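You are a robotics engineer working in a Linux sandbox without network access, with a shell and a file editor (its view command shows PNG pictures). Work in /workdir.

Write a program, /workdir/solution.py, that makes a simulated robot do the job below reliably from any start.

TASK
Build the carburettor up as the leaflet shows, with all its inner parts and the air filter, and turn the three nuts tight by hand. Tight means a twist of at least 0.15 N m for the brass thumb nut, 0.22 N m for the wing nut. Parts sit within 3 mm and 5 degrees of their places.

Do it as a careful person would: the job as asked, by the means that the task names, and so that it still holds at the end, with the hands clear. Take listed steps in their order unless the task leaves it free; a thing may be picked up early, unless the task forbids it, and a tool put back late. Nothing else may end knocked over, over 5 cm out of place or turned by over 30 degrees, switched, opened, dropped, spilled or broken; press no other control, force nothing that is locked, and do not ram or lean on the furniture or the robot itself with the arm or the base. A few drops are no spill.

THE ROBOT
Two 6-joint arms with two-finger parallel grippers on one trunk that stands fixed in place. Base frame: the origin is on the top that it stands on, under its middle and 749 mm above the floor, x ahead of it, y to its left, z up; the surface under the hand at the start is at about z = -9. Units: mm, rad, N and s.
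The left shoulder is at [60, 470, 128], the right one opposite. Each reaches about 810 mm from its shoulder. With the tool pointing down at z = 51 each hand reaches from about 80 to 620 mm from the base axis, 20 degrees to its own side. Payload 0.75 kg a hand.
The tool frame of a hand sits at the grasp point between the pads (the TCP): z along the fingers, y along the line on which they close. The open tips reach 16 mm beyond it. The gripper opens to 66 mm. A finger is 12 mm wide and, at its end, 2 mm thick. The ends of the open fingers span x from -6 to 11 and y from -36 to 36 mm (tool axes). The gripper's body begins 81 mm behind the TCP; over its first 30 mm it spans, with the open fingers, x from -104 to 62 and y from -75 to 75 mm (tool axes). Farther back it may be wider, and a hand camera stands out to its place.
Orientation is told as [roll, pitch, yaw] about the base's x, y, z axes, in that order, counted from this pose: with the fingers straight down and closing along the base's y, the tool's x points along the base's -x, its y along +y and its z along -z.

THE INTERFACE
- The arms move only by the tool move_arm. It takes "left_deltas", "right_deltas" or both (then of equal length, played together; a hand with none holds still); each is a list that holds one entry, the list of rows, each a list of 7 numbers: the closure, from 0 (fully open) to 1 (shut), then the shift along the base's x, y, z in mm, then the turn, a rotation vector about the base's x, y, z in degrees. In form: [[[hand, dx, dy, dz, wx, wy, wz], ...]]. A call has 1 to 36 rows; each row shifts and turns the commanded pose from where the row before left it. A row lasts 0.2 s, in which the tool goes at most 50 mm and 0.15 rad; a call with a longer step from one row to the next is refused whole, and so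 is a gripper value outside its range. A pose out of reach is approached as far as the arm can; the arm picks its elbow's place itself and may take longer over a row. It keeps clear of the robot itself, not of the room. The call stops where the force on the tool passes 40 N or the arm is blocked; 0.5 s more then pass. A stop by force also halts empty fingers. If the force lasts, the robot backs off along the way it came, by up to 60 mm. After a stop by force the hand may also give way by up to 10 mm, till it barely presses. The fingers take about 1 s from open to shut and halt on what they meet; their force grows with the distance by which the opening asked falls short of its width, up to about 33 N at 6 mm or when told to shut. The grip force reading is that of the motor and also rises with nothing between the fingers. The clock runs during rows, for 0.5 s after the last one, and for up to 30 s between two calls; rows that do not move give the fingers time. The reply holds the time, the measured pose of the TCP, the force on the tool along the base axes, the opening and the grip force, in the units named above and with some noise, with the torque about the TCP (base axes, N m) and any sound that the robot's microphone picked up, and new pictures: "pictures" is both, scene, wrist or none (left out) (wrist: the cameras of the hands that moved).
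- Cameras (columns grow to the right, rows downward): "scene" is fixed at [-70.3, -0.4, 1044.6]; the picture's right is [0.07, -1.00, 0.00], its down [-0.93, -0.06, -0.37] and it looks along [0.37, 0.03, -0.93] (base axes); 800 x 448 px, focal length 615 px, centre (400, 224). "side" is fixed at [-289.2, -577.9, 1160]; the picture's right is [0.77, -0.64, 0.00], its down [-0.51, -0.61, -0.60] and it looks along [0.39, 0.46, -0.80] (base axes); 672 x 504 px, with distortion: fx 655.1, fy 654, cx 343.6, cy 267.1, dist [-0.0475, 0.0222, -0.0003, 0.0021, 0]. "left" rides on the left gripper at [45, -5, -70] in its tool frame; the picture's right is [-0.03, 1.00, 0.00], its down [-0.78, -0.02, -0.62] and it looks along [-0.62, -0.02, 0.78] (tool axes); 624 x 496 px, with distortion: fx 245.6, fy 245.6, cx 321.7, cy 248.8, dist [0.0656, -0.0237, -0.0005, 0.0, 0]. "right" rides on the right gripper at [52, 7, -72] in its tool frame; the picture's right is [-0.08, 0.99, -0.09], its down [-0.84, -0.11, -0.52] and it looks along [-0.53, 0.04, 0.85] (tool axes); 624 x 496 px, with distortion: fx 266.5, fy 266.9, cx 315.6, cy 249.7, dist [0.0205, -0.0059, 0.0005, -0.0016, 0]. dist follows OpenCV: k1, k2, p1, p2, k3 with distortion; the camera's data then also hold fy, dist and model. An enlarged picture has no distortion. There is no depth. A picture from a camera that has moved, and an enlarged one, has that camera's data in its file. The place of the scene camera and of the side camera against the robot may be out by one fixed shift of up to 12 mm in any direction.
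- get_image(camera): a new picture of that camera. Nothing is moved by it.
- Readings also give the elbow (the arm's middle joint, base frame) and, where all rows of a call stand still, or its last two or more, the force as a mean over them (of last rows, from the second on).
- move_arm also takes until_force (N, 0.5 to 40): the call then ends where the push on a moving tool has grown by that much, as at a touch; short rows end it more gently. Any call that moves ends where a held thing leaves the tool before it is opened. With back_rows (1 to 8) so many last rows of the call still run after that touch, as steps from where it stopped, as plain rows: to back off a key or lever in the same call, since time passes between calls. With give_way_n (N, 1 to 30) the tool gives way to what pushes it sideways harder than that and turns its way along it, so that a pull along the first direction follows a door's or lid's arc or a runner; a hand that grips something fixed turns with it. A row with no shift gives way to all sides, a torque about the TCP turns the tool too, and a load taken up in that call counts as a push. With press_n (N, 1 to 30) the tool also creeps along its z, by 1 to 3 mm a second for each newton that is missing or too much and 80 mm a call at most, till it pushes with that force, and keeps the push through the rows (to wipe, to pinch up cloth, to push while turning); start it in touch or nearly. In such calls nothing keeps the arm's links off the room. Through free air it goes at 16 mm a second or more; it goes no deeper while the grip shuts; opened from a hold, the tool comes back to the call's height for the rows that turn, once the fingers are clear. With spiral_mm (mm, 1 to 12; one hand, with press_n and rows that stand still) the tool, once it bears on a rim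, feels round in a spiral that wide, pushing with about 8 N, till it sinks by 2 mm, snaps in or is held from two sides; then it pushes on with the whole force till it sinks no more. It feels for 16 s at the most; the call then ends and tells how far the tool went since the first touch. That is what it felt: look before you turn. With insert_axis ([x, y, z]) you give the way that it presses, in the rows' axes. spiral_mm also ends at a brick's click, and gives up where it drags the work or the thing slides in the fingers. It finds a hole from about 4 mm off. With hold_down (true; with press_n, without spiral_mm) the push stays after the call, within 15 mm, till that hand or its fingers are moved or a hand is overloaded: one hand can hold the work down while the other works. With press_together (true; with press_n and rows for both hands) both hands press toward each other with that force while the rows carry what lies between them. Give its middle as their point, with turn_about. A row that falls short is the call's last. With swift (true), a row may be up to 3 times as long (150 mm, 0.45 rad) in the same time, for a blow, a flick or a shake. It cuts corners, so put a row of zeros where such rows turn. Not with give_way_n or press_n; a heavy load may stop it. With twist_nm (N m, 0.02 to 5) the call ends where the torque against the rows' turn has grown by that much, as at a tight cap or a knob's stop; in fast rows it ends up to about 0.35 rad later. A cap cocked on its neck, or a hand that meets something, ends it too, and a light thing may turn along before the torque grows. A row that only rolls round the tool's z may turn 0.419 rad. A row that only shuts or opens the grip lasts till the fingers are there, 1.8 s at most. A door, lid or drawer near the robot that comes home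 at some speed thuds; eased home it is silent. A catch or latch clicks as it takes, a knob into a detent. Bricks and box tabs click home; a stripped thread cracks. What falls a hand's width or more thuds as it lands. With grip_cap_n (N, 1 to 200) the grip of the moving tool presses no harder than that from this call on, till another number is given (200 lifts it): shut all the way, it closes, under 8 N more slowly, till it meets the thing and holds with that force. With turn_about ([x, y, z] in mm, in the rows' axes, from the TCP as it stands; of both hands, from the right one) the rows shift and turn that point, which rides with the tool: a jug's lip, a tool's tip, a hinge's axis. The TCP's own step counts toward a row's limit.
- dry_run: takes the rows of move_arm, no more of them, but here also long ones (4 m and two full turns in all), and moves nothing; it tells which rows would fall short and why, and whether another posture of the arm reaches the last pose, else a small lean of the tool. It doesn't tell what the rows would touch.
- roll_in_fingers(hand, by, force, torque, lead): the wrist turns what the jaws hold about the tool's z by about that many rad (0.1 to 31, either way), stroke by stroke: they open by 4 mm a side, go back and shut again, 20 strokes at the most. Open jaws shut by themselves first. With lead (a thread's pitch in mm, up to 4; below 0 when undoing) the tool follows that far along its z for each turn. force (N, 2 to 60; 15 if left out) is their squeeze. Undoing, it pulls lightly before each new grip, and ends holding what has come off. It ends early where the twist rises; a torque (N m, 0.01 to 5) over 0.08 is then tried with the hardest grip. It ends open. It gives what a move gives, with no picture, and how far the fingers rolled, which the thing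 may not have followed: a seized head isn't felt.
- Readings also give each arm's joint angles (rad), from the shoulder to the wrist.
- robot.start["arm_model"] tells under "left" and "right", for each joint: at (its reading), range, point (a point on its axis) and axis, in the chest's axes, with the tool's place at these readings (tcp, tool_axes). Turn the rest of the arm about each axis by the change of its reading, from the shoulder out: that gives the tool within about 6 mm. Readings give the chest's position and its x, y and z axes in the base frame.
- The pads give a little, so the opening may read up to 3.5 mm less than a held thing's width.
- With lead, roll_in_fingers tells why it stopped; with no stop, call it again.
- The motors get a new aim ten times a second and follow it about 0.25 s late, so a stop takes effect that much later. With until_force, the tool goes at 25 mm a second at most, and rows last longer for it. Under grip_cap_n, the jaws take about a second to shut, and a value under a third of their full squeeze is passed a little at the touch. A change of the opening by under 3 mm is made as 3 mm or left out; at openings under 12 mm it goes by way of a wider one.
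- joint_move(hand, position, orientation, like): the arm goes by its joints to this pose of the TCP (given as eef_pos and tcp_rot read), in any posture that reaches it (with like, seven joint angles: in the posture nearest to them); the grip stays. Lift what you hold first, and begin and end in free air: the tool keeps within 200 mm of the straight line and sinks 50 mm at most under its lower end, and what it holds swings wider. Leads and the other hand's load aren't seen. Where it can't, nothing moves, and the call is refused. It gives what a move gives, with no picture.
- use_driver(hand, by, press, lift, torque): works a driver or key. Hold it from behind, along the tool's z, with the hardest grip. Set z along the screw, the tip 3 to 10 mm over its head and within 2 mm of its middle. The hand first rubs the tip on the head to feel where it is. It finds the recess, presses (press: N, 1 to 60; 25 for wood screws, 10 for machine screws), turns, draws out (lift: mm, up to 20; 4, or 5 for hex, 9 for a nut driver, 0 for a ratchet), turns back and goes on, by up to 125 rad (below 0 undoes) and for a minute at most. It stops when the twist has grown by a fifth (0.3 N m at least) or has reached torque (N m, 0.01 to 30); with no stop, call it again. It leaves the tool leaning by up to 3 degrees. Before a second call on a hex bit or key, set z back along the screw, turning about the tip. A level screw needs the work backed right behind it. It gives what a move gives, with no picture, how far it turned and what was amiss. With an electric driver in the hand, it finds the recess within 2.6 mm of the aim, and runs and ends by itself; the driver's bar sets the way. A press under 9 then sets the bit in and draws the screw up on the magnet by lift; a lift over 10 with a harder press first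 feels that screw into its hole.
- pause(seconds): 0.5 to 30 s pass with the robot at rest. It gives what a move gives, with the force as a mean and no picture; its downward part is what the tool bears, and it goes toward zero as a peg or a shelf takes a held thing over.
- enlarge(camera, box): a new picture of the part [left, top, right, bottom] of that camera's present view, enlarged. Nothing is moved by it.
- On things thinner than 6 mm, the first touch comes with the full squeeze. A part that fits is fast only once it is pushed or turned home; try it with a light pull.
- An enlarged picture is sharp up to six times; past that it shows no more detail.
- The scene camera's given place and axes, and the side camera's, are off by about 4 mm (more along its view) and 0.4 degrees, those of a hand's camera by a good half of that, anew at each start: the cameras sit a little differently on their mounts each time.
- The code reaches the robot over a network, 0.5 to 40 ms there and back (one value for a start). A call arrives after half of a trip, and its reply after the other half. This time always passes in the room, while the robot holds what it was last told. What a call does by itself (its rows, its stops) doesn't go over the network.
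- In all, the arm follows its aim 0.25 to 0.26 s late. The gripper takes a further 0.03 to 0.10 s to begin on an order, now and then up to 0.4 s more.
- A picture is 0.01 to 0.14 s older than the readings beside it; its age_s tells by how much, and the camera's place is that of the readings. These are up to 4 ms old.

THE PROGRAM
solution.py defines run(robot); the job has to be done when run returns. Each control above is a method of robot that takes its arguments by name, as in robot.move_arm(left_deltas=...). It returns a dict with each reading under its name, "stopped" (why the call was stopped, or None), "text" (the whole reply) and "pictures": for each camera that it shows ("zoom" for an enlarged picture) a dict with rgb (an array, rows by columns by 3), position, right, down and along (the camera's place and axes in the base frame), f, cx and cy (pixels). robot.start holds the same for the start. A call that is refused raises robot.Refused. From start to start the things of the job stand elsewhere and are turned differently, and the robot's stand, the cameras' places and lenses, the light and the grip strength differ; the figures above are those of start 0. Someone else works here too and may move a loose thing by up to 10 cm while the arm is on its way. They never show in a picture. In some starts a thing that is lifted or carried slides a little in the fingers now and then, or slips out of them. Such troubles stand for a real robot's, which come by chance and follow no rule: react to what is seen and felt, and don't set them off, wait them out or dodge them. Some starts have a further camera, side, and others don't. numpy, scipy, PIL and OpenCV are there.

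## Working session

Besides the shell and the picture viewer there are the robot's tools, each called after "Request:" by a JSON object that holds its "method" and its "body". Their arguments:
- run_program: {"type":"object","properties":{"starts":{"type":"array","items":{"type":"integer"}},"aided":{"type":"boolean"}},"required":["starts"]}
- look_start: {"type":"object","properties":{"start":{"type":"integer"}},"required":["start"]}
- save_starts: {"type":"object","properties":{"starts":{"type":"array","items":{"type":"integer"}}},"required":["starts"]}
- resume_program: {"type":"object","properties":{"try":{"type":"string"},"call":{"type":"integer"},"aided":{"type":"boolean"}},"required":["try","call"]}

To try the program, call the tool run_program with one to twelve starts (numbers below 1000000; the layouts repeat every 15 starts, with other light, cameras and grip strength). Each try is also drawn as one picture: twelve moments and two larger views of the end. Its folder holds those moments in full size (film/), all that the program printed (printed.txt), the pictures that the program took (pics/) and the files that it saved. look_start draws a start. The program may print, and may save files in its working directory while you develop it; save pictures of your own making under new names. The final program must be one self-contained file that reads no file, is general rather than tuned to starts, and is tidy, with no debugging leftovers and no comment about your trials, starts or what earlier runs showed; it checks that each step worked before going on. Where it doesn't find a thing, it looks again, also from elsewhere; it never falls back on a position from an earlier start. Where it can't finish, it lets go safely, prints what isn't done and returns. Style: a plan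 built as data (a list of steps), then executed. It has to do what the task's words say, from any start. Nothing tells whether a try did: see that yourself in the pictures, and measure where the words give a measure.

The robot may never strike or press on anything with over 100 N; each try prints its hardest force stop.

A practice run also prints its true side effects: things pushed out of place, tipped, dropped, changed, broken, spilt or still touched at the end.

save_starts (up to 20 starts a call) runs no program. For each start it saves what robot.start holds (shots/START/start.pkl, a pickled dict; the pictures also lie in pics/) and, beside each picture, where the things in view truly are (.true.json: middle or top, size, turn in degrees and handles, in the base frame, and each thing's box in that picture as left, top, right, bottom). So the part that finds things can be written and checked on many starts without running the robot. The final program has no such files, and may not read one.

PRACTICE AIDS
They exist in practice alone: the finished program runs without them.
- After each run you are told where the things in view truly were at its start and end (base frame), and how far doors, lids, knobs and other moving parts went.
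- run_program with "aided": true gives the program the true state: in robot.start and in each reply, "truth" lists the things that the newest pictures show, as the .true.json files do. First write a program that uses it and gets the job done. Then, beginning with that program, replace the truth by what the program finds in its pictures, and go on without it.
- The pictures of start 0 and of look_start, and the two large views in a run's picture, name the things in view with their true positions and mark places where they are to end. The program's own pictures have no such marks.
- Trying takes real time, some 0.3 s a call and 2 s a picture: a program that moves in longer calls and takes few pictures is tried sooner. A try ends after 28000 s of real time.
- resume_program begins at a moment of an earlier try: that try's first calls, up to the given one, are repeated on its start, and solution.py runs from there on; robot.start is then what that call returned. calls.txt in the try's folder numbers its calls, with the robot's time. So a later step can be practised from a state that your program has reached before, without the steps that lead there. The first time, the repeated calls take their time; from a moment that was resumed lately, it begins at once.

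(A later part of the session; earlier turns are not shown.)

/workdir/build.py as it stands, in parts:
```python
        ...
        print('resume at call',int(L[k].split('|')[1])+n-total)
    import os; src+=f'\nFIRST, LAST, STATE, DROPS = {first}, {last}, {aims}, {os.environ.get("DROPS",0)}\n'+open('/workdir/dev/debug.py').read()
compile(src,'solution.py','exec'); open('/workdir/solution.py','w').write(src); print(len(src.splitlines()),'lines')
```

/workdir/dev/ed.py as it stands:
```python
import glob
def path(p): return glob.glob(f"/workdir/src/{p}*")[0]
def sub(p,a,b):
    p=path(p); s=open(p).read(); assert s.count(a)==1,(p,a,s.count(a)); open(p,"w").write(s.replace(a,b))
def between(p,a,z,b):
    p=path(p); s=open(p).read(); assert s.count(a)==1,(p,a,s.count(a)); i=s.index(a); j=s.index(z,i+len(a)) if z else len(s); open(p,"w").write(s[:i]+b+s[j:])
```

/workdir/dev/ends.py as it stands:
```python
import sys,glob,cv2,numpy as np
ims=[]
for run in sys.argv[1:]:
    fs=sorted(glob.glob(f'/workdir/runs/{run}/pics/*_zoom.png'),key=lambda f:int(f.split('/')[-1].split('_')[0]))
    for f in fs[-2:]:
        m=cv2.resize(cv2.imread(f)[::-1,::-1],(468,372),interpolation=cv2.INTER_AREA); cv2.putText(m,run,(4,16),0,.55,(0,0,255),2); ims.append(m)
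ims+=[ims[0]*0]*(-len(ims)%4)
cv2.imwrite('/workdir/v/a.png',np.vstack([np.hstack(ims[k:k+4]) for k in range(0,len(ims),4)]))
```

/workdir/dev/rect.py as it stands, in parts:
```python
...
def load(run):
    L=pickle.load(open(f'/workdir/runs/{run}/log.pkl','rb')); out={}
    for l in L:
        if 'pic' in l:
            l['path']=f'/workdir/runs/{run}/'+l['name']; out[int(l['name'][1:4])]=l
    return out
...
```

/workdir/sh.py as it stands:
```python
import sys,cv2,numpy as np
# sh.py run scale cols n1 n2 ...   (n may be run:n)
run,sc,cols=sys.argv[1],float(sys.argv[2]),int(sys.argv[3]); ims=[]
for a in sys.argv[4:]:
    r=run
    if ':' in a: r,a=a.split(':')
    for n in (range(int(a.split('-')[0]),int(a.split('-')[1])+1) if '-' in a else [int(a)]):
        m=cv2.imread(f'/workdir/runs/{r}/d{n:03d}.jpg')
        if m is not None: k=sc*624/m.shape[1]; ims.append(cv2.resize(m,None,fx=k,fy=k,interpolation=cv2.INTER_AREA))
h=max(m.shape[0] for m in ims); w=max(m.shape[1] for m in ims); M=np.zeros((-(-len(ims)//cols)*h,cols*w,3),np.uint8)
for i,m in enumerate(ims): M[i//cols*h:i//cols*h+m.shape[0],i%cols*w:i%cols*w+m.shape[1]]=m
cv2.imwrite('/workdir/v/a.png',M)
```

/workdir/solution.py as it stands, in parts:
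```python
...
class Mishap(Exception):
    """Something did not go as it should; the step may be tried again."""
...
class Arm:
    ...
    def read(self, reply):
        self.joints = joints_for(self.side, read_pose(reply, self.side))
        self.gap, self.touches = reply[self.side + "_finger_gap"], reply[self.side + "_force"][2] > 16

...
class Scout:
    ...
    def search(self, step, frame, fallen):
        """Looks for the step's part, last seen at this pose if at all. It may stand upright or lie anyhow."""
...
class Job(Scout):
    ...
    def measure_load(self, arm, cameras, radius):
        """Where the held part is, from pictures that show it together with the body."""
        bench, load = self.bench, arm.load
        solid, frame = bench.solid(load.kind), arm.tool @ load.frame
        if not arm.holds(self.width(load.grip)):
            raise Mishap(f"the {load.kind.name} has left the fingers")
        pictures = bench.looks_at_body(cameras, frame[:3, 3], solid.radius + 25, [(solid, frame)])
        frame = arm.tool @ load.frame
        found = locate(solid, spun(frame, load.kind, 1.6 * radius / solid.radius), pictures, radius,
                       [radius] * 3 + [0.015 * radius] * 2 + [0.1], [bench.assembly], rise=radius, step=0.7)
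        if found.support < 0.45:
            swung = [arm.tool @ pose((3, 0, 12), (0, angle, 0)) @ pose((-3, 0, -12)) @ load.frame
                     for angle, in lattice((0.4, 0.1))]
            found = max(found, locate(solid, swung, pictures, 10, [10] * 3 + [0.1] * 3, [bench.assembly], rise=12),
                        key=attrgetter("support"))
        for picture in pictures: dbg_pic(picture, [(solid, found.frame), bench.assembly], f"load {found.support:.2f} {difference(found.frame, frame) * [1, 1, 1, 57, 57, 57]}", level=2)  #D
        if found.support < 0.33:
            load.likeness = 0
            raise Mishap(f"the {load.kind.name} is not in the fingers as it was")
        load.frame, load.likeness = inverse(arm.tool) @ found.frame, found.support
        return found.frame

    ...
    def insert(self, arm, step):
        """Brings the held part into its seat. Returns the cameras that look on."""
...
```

```bash
cd /workdir && grep -v "^3|" runs/049_start253/log.txt | grep -v "follow\|twist \|placed\| body " | cut -c1-210; ls -l --time-style=full-iso runs/049_start253/*.jpg | awk '{printf "%s %s; ", substr($7,1,8), substr($9,19)}'; N=$(grep "pic.*seat" runs/049_start253/log.txt | awk '{print $3}' | tr '\n' ' '); echo $N; set -- $N; python sh.py 049_start253 0.7 4 $1 $2 $3 $4 $7 $8 ${@: -2}
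```

```text
2|14|  travel left [247.52 11.62 221.69] spare 20.22 rows 25
1|17|  pic 4 fingers 0.64 [ 1.86 1.62 -1.74]
2|17|  travel left [266.91 -36.72 193.29] spare 20.48 rows 5
1|20|  pic 6 fingers 0.61 [-0.03 0.05 0.08]
2|20|  travel left [274.97 -39.16 178.99] spare 15.36 rows 13
2|22|  travel left [265.07 -42.34 179.8 ] spare 7.03 rows 22
2|24|  travel left [300. 660. 290.] spare 20.07 rows 27
2|26|  travel right [ 248.36 -115.17 218.33] spare 20.26 rows 20
1|29|  pic 10 fingers 0.73 [ 3.01 2.65 -2.45]
2|29|  travel right [282.99 -54.86 190.41] spare 21.26 rows 5
1|32|  pic 12 fingers 0.70 [ 0.03 0.09 -0.01]
2|32|  travel right [278.88 -54.61 180.42] spare 13.27 rows 13
2|34|  travel right [288.2 -58.46 181.09] spare 6.39 rows 23
1|36|calibrated [283.65 -57.32 70.54] 97.40
2|36|  travel right [319.27 -3.38 155.34] spare 22.89 rows 12
2|37|  watcher 3.70 [209.16 197.66 186.03]
2|37|  travel left [209.16 197.66 186.03] spare 20.04 rows 19
1|43|  pic 17 seat 0.28 [-0.26 -0.36 8.06 -0.13 -0.15 0. ]
2|43|  pic 18 seat 0.28 [-0.26 -0.36 8.06 -0.13 -0.15 0. ]
1|43|OLD 0.28 [-0.26 -0.36 8.06]
1|45|  pic 21 seat 0.71 [-0.37 -0.25 5.33 0.79 0.85 0. ]
2|45|  pic 22 seat 0.71 [-0.37 -0.25 5.33 0.79 0.85 0. ]
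1|45|NEW 0.71 [-0.37 -0.25 5.33]
1|51|  pic 25 seat 0.60 [-0.64 0.11 5.52 -0.25 1.53 0. ]
2|51|  pic 26 seat 0.60 [-0.64 0.11 5.52 -0.25 1.53 0. ]
2|55|  settled 2 [-0.44 -0.56 -1.94]
1|56|HEIGHT 5.68 17.00
1|57|  stroke [-56.09 32.93 28.06] 2.70 17.00 -0.000
1|57|STROKE -0.00 17.00 None
1|61|STEP 13 thumb nut t=1421 cpu=108
2|61|  travel right [ 300. -640. 290.] spare 20.00 rows 25
2|62|  travel left [250.21 24.31 189.7 ] spare 20.12 rows 9
2|68|  travel left [335.53 71.38 189.7 ] spare 20.08 rows 13
2|74|  travel left [300. 660. 290.] spare 20.10 rows 22
2|75|  travel right [301.79 -36.88 204.1 ] spare 20.00 rows 23
1|81|  TRACE 1 cpu=111
2|81|  pic 30 trace 0.79 [320.71 -2.53 96.76] lean 3
2|81|  pic 31 trace 0.79 [320.71 -2.53 96.76] lean 3
1|81|  pic 32 trace 0.79 [320.71 -2.53 96.76] lean 3
2|81|  travel right [320.31 -3.02 154.31] spare 26.76 rows 4
2|82|  watcher 3.70 [209.8 197.79 185. ]
2|82|  travel left [209.8 197.79 185. ] spare 20.10 rows 19
1|89|  pic 35 seat 0.50 [-0.45 0.18 4.8 0.72 -0.12 0. ]
2|89|  pic 36 seat 0.50 [-0.45 0.18 4.8 0.72 -0.12 0. ]
2|92|  settled 1 [-0.12 -0.56 0.13]
1|94|  stroke [-55. 33.13 26.98] 2.69 17.00 0.021
1|100|  pic 39 seat 0.67 [-0.52 0.16 3.83 -0.12 1.46 0. ]
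2|100|  pic 40 seat 0.67 [-0.52 0.16 3.83 -0.12 1.46 0. ]
2|103|  settled 2 [-0.52 -0.28 -1.56]
1|105|  stroke [-56.53 33.06 25.45] 2.69 18.20 0.028
1|111|  pic 43 seat 0.68 [-0.42 0.12 2.97 -0.13 0.6 0. ]
2|111|  pic 44 seat 0.68 [-0.42 0.12 2.97 -0.13 0.6 0. ]
2|115|  settled 3 [-0.02 0.2 -1.54]
1|117|  stroke [-55.97 33.02 23.96] 2.69 17.00 0.050
1|123|  pic 47 seat 0.66 [-0.61 0.24 2.22 0.28 1.41 0. ]
2|123|  pic 48 seat 0.66 [-0.61 0.24 2.22 0.28 1.41 0. ]
2|125|  settled 1 [0.21 0.02 0.12]
1|127|  stroke [-55.41 32.95 22.49] 2.69 18.20 -0.040
1|133|  pic 51 seat 0.69 [-0.46 0.1 1.39 -0.03 1.07 0. ]
2|133|  pic 52 seat 0.69 [-0.46 0.1 1.39 -0.03 1.07 0. ]
2|135|  settled 1 [ 0.17 -0.37 -0.62]
1|137|  stroke [-55.97 32.92 21.47] 2.69 18.20 -0.000
1|143|  pic 55 seat 0.70 [-0.49 0.19 0.48 -0.05 1.21 0. ]
2|143|  pic 56 seat 0.70 [-0.49 0.19 0.48 -0.05 1.21 0. ]
2|147|  settled 3 [ 0.23 -0.33 -0.89]
1|149|    TEXT stopped in row 25 (right hand): the torque grew by the amount asked; the commanded pose is now the measured one ['stopped in row 25 (right hand): the torque grew by the amount asked; the commande
1|149|  stroke [-55.49 32.7 22.11] 0.20 17.00 -0.210
1|158|  pic 59 seat 0.64 [-0.16 0.38 0.48 1.11 -0.74 0. ]
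2|158|  pic 60 seat 0.64 [-0.16 0.38 0.48 1.11 -0.74 0. ]
1|158|DONE True None 15
1|158|STEP 14 filter element t=1609 cpu=180
1|158|END t=1609 cpu=180
15:38:49 d001.jpg; 15:39:05 d002.jpg; 15:39:24 d003.jpg; 15:39:28 d004.jpg; 15:39:40 d005.jpg; 15:39:44 d006.jpg; 15:39:56 d007.jpg; 15:40:08 d008.jpg; 15:40:28 d009.jpg; 15:40:33 d010.jpg; 15:40:45 d011.jpg; 15:40:51 d012.jpg; 15:41:03 d013.jpg; 15:41:19 d014.jpg; 15:41:31 d015.jpg; 15:41:33 d016.jpg; 15:41:33 d017.jpg; 15:41:33 d018.jpg; 15:41:35 d019.jpg; 15:41:37 d020.jpg; 15:41:37 d021.jpg; 15:41:37 d022.jpg; 15:41:41 d023.jpg; 15:41:43 d024.jpg; 15:41:43 d025.jpg; 15:41:43 d026.jpg; 15:42:06 d027.jpg; 15:42:12 d028.jpg; 15:42:21 d029.jpg; 15:43:16 d030.jpg; 15:43:16 d031.jpg; 15:43:16 d032.jpg; 15:43:35 d033.jpg; 15:43:37 d034.jpg; 15:43:37 d035.jpg; 15:43:37 d036.jpg; 15:43:51 d037.jpg; 15:43:52 d038.jpg; 15:43:52 d039.jpg; 15:43:52 d040.jpg; 15:44:06 d041.jpg; 15:44:08 d042.jpg; 15:44:09 d043.jpg; 15:44:09 d044.jpg; 15:44:27 d045.jpg; 15:44:28 d046.jpg; 15:44:29 d047.jpg; 15:44:29 d048.jpg; 15:44:47 d049.jpg; 15:44:49 d050.jpg; 15:44:49 d051.jpg; 15:44:49 d052.jpg; 15:45:08 d053.jpg; 15:45:09 d054.jpg; 15:45:10 d055.jpg; 15:45:10 d056.jpg; 15:46:48 d057.jpg; 15:46:49 d058.jpg; 15:46:50 d059.jpg; 15:46:50 d060.jpg; 17 18 21 22 25 26 35 36 39 40 43 44 47 48 51 52 55 56 59 60
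```

View /workdir/v/a.png

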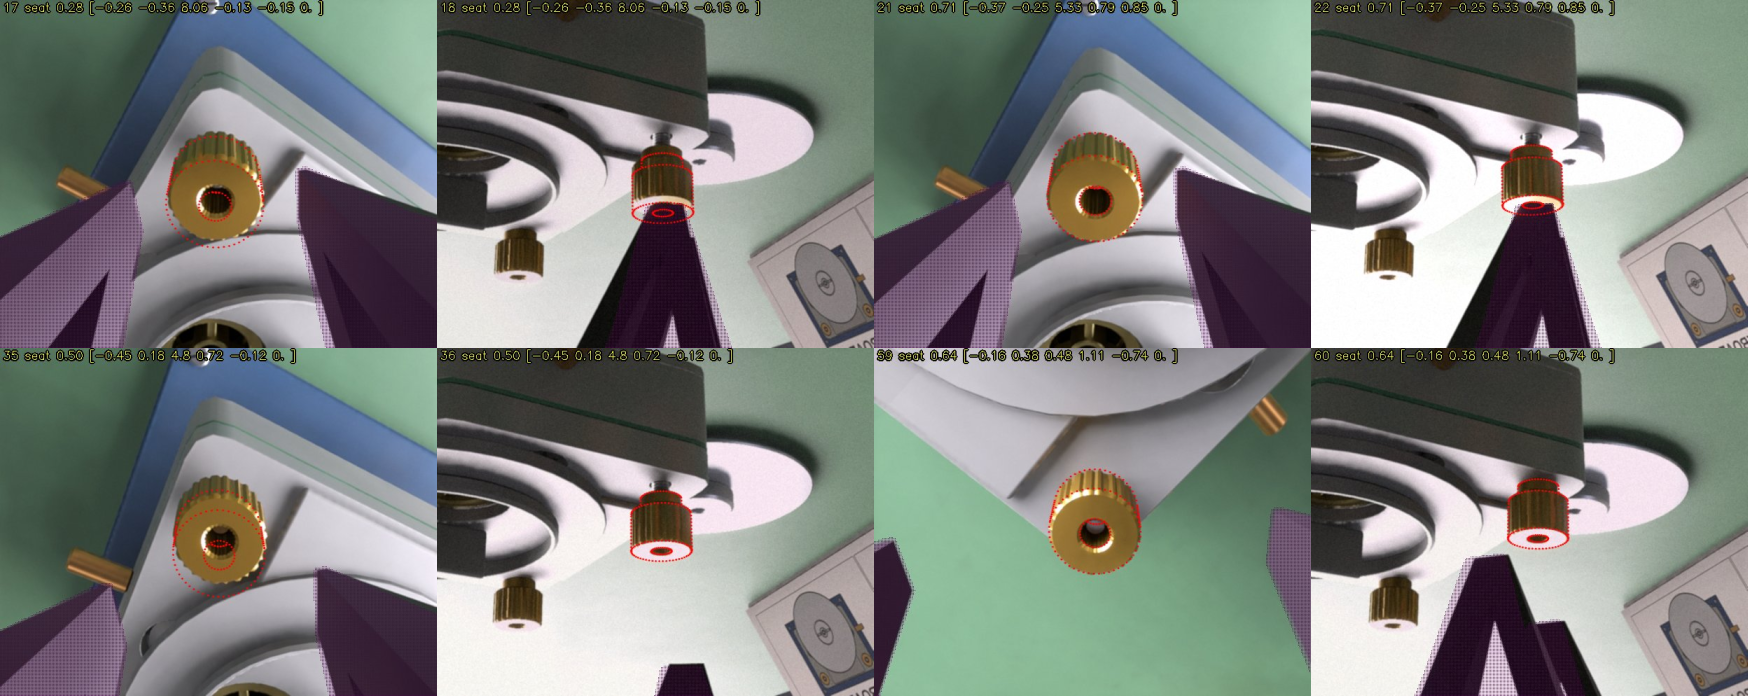

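```bash
cd /workdir && ./build.py final && python -c "import solution" && grep -n "dbg\|#D\|open(" solution.py; awk 'length>120' solution.py | wc -l; diff final_047.py solution.py; python - <<'E'
import glob,re,os,numpy as np
for d in sorted(glob.glob('/workdir/runs/03[46]*')+glob.glob('/workdir/runs/04[09]*')):
    L=open(d+'/log.txt').read().splitlines(); cur=None; ts=[]
    for l in L:
        m=re.search(r'\|STEP (\d+)',l)
        if m: cur=int(m.group(1))
        m=re.match(r'1\|\d+\|\s+pic (\d+) seat',l)
        f=m and d+'/d%03d.jpg'%int(m.group(1))
        if m and cur==13 and os.path.exists(f): ts.append(os.path.getmtime(f))
    if len(ts)>3: print(d[14:], 'cycle s', np.median(np.diff(ts)).round(), 'last', round(ts[-1]-ts[-2]), 'whole min', round((os.path.getmtime(d+'/log.txt')-os.path.getmtime(d+'/solution.py'))/60))
E
```

```text
2516 lines
0
2152c2152
<         Returns that arm, or None if the part turns out to have fallen into its seat.
---
>         Returns that arm, or None if the part turns out to be in its seat or on its stud already.
2159c2159
<                 if not step.kind.twist and self.sits(step, thing):
---
>                 if (self.go_on_with_nut if step.kind.twist else self.sits)(step, thing):
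2262,2266c2262,2267
<     def insert(self, arm, step):
<         """Brings the held part into its seat. Returns the cameras that look on."""
<         bench, load = self.bench, arm.load
<         seat = plan_place(bench, step, arm, load.grip, inverse(load.frame))[1]
<         tool, depth = seat @ inverse(load.frame), step.depth * bench.scale
---
>     def approach(self, arm, step, grip, hold):
>         """Takes a hand over the seat. Returns its pose where the part begins to enter, and the cameras that look on."""
>         seat, depth = plan_place(self.bench, step, arm, grip, hold)[1], step.depth * self.bench.scale
>         if seat is None:
>             raise Mishap(f"the seat of the {step.kind.name} is out of reach")
>         tool = seat @ hold
2269c2270,2274
<         cameras = self.post_watcher(arm, raised(seat, depth)[:3, 3], tools)
---
>         return raised(tool, depth), self.post_watcher(arm, raised(seat, depth)[:3, 3], tools)
> 
>     def insert(self, arm, step):
>         """Brings the held part into its seat. Returns the cameras that look on."""
>         entry, cameras = self.approach(arm, step, arm.load.grip, inverse(arm.load.frame))
2271c2276
<             arm.slide(raised(tool, depth + 16))
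---
>             arm.slide(raised(entry, 16))
2361c2366
<         start = arm.tool
---
>         start, width = arm.tool, self.width(arm.load.grip)
2363c2368
<             if arm.joints[5] > WRIST_END - 0.05 or norm(difference(arm.tool, start)[:2]) > 2:
---
>             if arm.joints[5] > WRIST_END - 0.05 or norm(difference(arm.tool, start)[:2]) > 2 or arm.gap < width / 2:
2371c2376,2379
<         """Lets the nut go, winds the wrist back and takes the nut again. Returns its height."""
---
>         """Lets the nut go, winds the wrist back and takes the nut again. Returns its height.
> 
>         A nut that was not in the fingers is looked for all along its stud.
>         """
2373c2381
<         nut, seat = arm.tool @ load.frame, bench.seat(step)
---
>         nut, seat, was_held = arm.tool @ load.frame, bench.seat(step), arm.holds(self.width(load.grip))
2378,2379c2386,2389
<         nut = upright(*seat[:2, 3], np.clip(nut[2, 3], seat[2, 3], seat[2, 3] + step.depth), yaw_of(nut))
<         frames = [raised(nut, z) @ turn for z in (-3, -1.5, 0, 1.5, 3) for turn in ways_round(kind, 0.25)]
---
>         height = np.clip(self.height(step, nut), 0, step.depth) if was_held else step.depth / 3
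>         rises = np.arange(-3, 4, 1.5) if was_held else np.arange(0, step.depth + 1, 1.5) - height
>         nut = upright(*seat[:2, 3], seat[2, 3] + height, yaw_of(nut))
>         frames = [raised(nut, z) @ turn for z in rises for turn in ways_round(kind, 0.25)]
2404c2414
<             torque = self.stroke(arm, step.kind.twist, 0.2 if height > 0.5 else 0.12)
---
>             mishaps, torque = 0, self.stroke(arm, step.kind.twist, 0.2 if height > 0.5 else 0.12)
2411a2422,2435
>     def go_on_with_nut(self, step, thing):
>         """Tells whether the nut stands on the step's stud. If so, it is turned tight without being lifted."""
>         bench = self.bench
>         off = correction(step.kind, thing.frame, bench.seat(step))
>         if norm(off[:2]) > 4 or abs(off[2]) > step.depth or norm(off[3:5]) > 0.2:
>             return False
>         self.lose(thing)
>         _, grip, hold = next(holds(step.kind, bench.scale))
>         arm = min(bench.arms.values(), key=lambda one: plan_place(bench, step, one, grip, hold)[0])
>         cameras = self.approach(arm, step, grip, hold)[1]
>         arm.load, self.last_seen = Thing(step.kind, inverse(arm.tool) @ thing.frame, grip=grip), None
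>         self.finish(arm, cameras, step)
>         return True
> 
2413a2438,2445
>     def finish(self, arm, cameras, step):
>         """Turns a nut tight, lets the part go and sees that it sits."""
>         if step.kind.twist:
>             self.tighten(arm, cameras, step)
>         guided = arm.holds(self.width(arm.load.grip))
>         self.let_go(arm)
>         self.check_seat(arm, cameras, step, guided)
> 
2430,2435c2462
<                     cameras = self.insert(arm, step)
<                     if step.kind.twist:
<                         self.tighten(arm, cameras, step)
<                     guided = arm.holds(self.width(arm.load.grip))
<                     self.let_go(arm)
<                     self.check_seat(arm, cameras, step, guided)
---
>                     self.finish(arm, self.insert(arm, step), step)
034_start156 cycle s 21.0 last 198 whole min 48
034_start158 cycle s 22.0 last 65 whole min 81
034_start160 cycle s 19.0 last 83 whole min 83
034_start162 cycle s 24.0 last 78 whole min 47
036_start150 cycle s 24.0 last 243 whole min 83
036_start151 cycle s 22.0 last 22 whole min 64
036_start152 cycle s 22.0 last 153 whole min 66
036_start153 cycle s 19.0 last 124 whole min 80
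036_start154 cycle s 22.0 last 92 whole min 71
036_start155 cycle s 22.0 last 60 whole min 51
036_start157 cycle s 20.0 last 90 whole min 61
036_start159 cycle s 23.0 last 84 whole min 71
040_start166 cycle s 23.0 last 112 whole min 58
040_start173 cycle s 21.0 last 105 whole min 69
040_start175 cycle s 21.0 last 47 whole min 84
040_start176 cycle s 26.0 last 229 whole min 113
040_start179 cycle s 21.0 last 230 whole min 132
040_start186 cycle s 21.0 last 112 whole min 94
040_start191 cycle s 26.0 last 97 whole min 77
049_start253 cycle s 20.0 last 100 whole min 8
```

```bash
cd /workdir && cat > dev/names.py <<'E'
import dis,builtins,sys,types
sys.path.insert(0,'/workdir'); import solution
def walk(c):
    for i in dis.get_instructions(c):
        if i.opname=='LOAD_GLOBAL' and not hasattr(solution,i.argval) and not hasattr(builtins,i.argval): print('undefined',c.co_qualname,i.argval)
    for k in c.co_consts:
        if isinstance(k,types.CodeType): walk(k)
walk(compile(open('/workdir/solution.py').read(),'s','exec')); print('checked')
E
python dev/names.py; python - <<'E'
import sys; sys.path.insert(0,'/workdir/dev')
from ed import *
sub('80','''        load.likeness = 0
        raise Mishap(f"the {step.kind.name} does not go in")''','''        arm.load.likeness = 0
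        raise Mishap(f"the {step.kind.name} does not go in")''')
E
./build.py final && python dev/names.py && awk 'length>120' solution.py | wc -l && sed -n '/def approach/,/def measure_seat/p' solution.py && cp solution.py final_050.py
```

```text
undefined Job.insert load
checked
2516 lines
checked
0
    def approach(self, arm, step, grip, hold):
        """Takes a hand over the seat. Returns its pose where the part begins to enter, and the cameras that look on."""
        seat, depth = plan_place(self.bench, step, arm, grip, hold)[1], step.depth * self.bench.scale
        if seat is None:
            raise Mishap(f"the seat of the {step.kind.name} is out of reach")
        tool = seat @ hold
        tools = all_ways(tool, 8 if step.kind.twist else 1) + [raised(tool, depth + 40)]
        self.go(arm, raised(tool, depth + 35), *tools)
        return raised(tool, depth), self.post_watcher(arm, raised(seat, depth)[:3, 3], tools)

    def insert(self, arm, step):
        """Brings the held part into its seat. Returns the cameras that look on."""
        entry, cameras = self.approach(arm, step, arm.load.grip, inverse(arm.load.frame))
        try:
            arm.slide(raised(entry, 16))
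            for _ in range(4):
                if step.kind.twist:
                    arm.roll(-WRIST_END - arm.joints[5])
                self.line_up(arm, cameras, step)
                if (self.start_nut if step.kind.twist else self.lower)(arm, cameras, step):
                    return cameras
        except Mishap:
            if self.still_holds(arm):
                raise
            print(f"The {step.kind.name} has left the fingers over its seat.")
            return cameras
        arm.load.likeness = 0
        raise Mishap(f"the {step.kind.name} does not go in")

    def measure_seat(self, cameras, step, frames):
```

Request:
{"method": "run_program", "body": {"starts": [253,260,267]}}

```text
start 253: the program ran to its end; ended at 1758 s after 1037 calls; force stops 0; side effects: none; picture: runs/050_start253/film.png
truly, at the start (base frame, mm): brass emulsion tube middle [240.0, 201.0, 18.0], turned -92.0 degrees; brass emulsion tube middle [238.0, 166.0, 18.0], turned -92.0 degrees; pump spring middle [237.0, 129.0, 8.0], turned -92.0 degrees; pump plunger middle [235.0, 92.0, 10.0], turned -92.0 degrees; fuel strainer middle [289.0, 322.0, 14.0], turned -107.0 degrees; grey choke tube middle [398.0, -16.0, 11.0], turned -82.0 degrees; grey choke tube middle [320.0, 136.0, 11.0], turned -91.0 degrees; booster venturi middle [181.0, 221.0, 3.0], turned -63.0 degrees; booster venturi middle [314.0, 267.0, 3.0], turned -119.0 degrees; brass float middle [424.0, 69.0, 11.0], turned -123.0 degrees; green gasket middle [245.0, -239.0, 8.0], turned -92.0 degrees; top cover middle [247.0, -410.0, 33.0], turned -98.0 degrees; filter element middle [419.0, 197.0, 15.0], turned -98.0 degrees; filter lid middle [426.0, -153.0, 4.0], turned -93.0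 degrees; brass thumb nut middle [369.0, -353.0, 5.0], turned -111.0 degrees; brass thumb nut middle [435.0, -305.0, 5.0], turned -64.0 degrees
truly, at the end (base frame, mm): brass emulsion tube middle [284.0, -44.0, 59.0], turned 100.0 degrees; brass emulsion tube middle [283.0, -67.0, 59.0], turned 4.0 degrees; pump spring middle [272.0, -107.0, 49.0], turned 42.0 degrees; pump plunger middle [272.0, -107.0, 67.0], turned -140.0 degrees; fuel strainer middle [276.0, -3.0, 58.0], turned 146.0 degrees; grey choke tube middle [258.0, -32.0, 56.0], turned -137.0 degrees; grey choke tube middle [257.0, -77.0, 56.0], turned -61.0 degrees; booster venturi middle [259.0, -32.0, 73.0], turned -93.0 degrees; booster venturi middle [257.0, -77.0, 73.0], turned 27.0 degrees; brass float middle [310.0, -58.0, 56.0], turned -93.0 degrees; green gasket middle [283.0, -55.0, 67.0], turned -93.0 degrees; top cover middle [264.0, -55.0, 105.0], turned -92.0 degrees; filter element middle [257.0, -55.0, 103.0], turned -170.0 degrees; filter lid middle [258.0, -55.0, 126.0], turned -19.0 degrees; brass thumb nut middle [318.0, -1.0, 89.0], turned -149.0 degrees; brass thumb nut middle [313.0, -112.0, 89.0], turned -103.0 degrees
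The thumb nut is tight at 0.30 N m.
The thumb nut is tight at 0.25 N m.
The wing nut is tight at 0.31 N m.
The carburettor is built up.

start 260: the program ran to its end; ended at 1586 s after 997 calls; force stops 0; side effects: none; picture: runs/050_start260/film.png
truly, at the start (base frame, mm): brass emulsion tube middle [257.0, 306.0, 20.0], turned -97.0 degrees; brass emulsion tube middle [253.0, 273.0, 20.0], turned -97.0 degrees; pump spring middle [249.0, 237.0, 10.0], turned -97.0 degrees; pump plunger middle [244.0, 202.0, 12.0], turned -97.0 degrees; fuel strainer middle [148.0, 377.0, 15.0], turned -124.0 degrees; grey choke tube middle [379.0, 66.0, 13.0], turned -69.0 degrees; grey choke tube middle [301.0, 188.0, 13.0], turned -82.0 degrees; booster venturi middle [310.0, 328.0, 6.0], turned -97.0 degrees; booster venturi middle [190.0, 352.0, 6.0], turned -100.0 degrees; brass float middle [402.0, 159.0, 13.0], turned -76.0 degrees; green gasket middle [227.0, -131.0, 10.0], turned -99.0 degrees; top cover middle [199.0, -334.0, 34.0], turned -80.0 degrees; filter element middle [411.0, 278.0, 16.0], turned -97.0 degrees; filter lid middle [370.0, -124.0, 6.0], turned -99.0 degrees; brass thumb nut middle [418.0, -222.0, 7.0], turned -83.0 degrees; brass thumb nut middle [337.0, -317.0, 7.0], turned -117.0 degrees
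truly, at the end (base frame, mm): brass emulsion tube middle [280.0, 61.0, 59.0], turned -98.0 degrees; brass emulsion tube middle [278.0, 38.0, 59.0], turned -38.0 degrees; pump spring middle [264.0, 1.0, 49.0], turned -127.0 degrees; pump plunger middle [264.0, 1.0, 67.0], turned -111.0 degrees; fuel strainer middle [276.0, 99.0, 58.0], turned -72.0 degrees; grey choke tube middle [252.0, 31.0, 56.0], turned 26.0 degrees; grey choke tube middle [258.0, 74.0, 56.0], turned -43.0 degrees; booster venturi middle [258.0, 74.0, 72.0], turned 142.0 degrees; booster venturi middle [252.0, 31.0, 72.0], turned -96.0 degrees; brass float middle [306.0, 45.0, 56.0], turned -97.0 degrees; green gasket middle [278.0, 49.0, 67.0], turned -97.0 degrees; top cover middle [260.0, 52.0, 103.0], turned -97.0 degrees; filter element middle [254.0, 52.0, 101.0], turned -119.0 degrees; filter lid middle [255.0, 52.0, 123.0], turned -46.0 degrees; brass thumb nut middle [303.0, -8.0, 88.0], turned -67.0 degrees; brass thumb nut middle [316.0, 98.0, 88.0], turned -178.0 degrees
The thumb nut is tight at 0.29 N m.
The thumb nut is tight at 0.25 N m.
The wing nut is tight at 0.33 N m.
The carburettor is built up.

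start 267: the program ran to its end; ended at 1937 s after 1105 calls; force stops 0; side effects: none; picture: runs/050_start267/film.png
truly, at the start (base frame, mm): brass emulsion tube middle [240.0, 294.0, 15.0], turned -97.0 degrees; brass emulsion tube middle [237.0, 260.0, 15.0], turned -97.0 degrees; pump spring middle [232.0, 225.0, 5.0], turned -97.0 degrees; pump plunger middle [228.0, 189.0, 8.0], turned -97.0 degrees; fuel strainer middle [240.0, 377.0, 11.0], turned -76.0 degrees; grey choke tube middle [317.0, 162.0, 8.0], turned -96.0 degrees; grey choke tube middle [287.0, 222.0, 8.0], turned -95.0 degrees; booster venturi middle [186.0, 346.0, 1.0], turned -111.0 degrees; booster venturi middle [311.0, 305.0, 1.0], turned -86.0 degrees; brass float middle [439.0, 72.0, 9.0], turned -99.0 degrees; green gasket middle [214.0, -144.0, 6.0], turned -97.0 degrees; top cover middle [178.0, -309.0, 30.0], turned -81.0 degrees; filter element middle [404.0, 278.0, 12.0], turned -93.0 degrees; filter lid middle [351.0, -134.0, 2.0], turned -93.0 degrees; brass thumb nut middle [374.0, -232.0, 3.0], turned -108.0 degrees; brass thumb nut middle [474.0, -201.0, 3.0], turned -69.0 degrees
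truly, at the end (base frame, mm): brass emulsion tube middle [267.0, 48.0, 55.0], turned -81.0 degrees; brass emulsion tube middle [264.0, 26.0, 55.0], turned -36.0 degrees; pump spring middle [251.0, -12.0, 45.0], turned -165.0 degrees; pump plunger middle [250.0, -12.0, 63.0], turned -156.0 degrees; fuel strainer middle [262.0, 88.0, 55.0], turned 173.0 degrees; grey choke tube middle [244.0, 61.0, 52.0], turned -82.0 degrees; grey choke tube middle [238.0, 18.0, 52.0], turned -162.0 degrees; booster venturi middle [238.0, 18.0, 68.0], turned 143.0 degrees; booster venturi middle [243.0, 61.0, 68.0], turned -96.0 degrees; brass float middle [293.0, 32.0, 52.0], turned -96.0 degrees; green gasket middle [265.0, 37.0, 63.0], turned -97.0 degrees; top cover middle [247.0, 38.0, 100.0], turned -96.0 degrees; filter element middle [241.0, 39.0, 98.0], turned -126.0 degrees; filter lid middle [241.0, 39.0, 120.0], turned -56.0 degrees; brass thumb nut middle [290.0, -20.0, 84.0], turned 10.0 degrees; brass thumb nut middle [302.0, 87.0, 84.0], turned -23.0 degrees
Trouble: the left arm did not get there (stopped in row 6 (left hand): the held thing left the tool; the commanded pose is now the measured one).
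Trouble: no hand can bring the choke tube to its seat.
The thumb nut is tight at 0.31 N m.
The thumb nut is tight at 0.29 N m.
The wing nut is tight at 0.33 N m.
The carburettor is built up.
```

```bash
cd /workdir && cmp solution.py final_050.py && cmp solution.py runs/050_start253/solution.py && echo same; timeout 40 python dev/ends.py 050_start253 050_start260 050_start267; grep -n imwrite dev/ends.py
```

```text
same
8:cv2.imwrite('/workdir/v/a.png',np.vstack([np.hstack(ims[k:k+4]) for k in range(0,len(ims),4)]))
```

View /workdir/v/a.png

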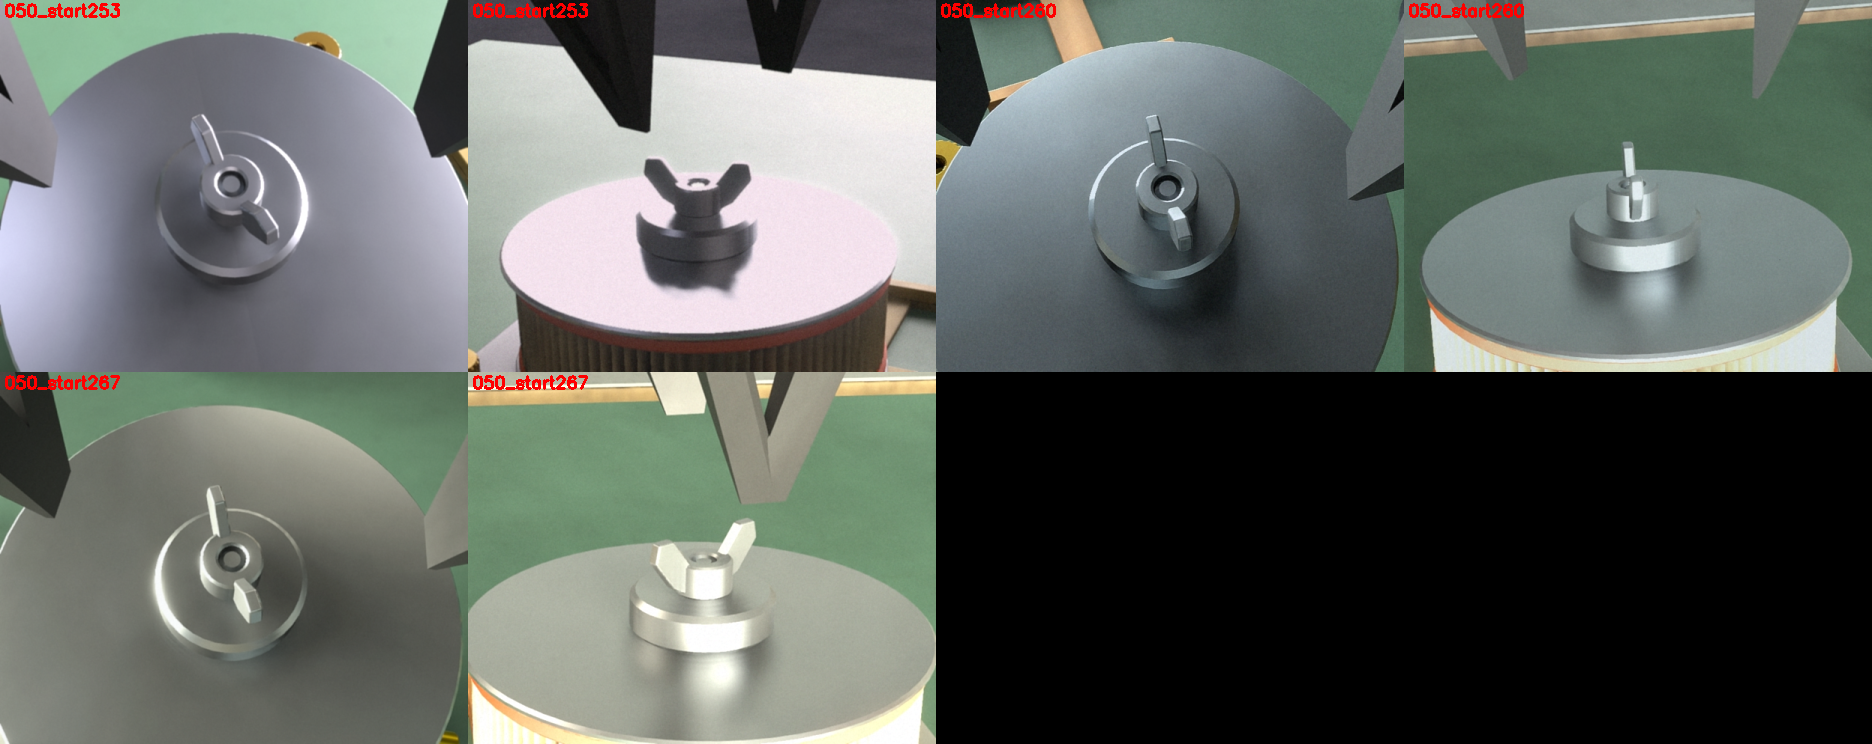

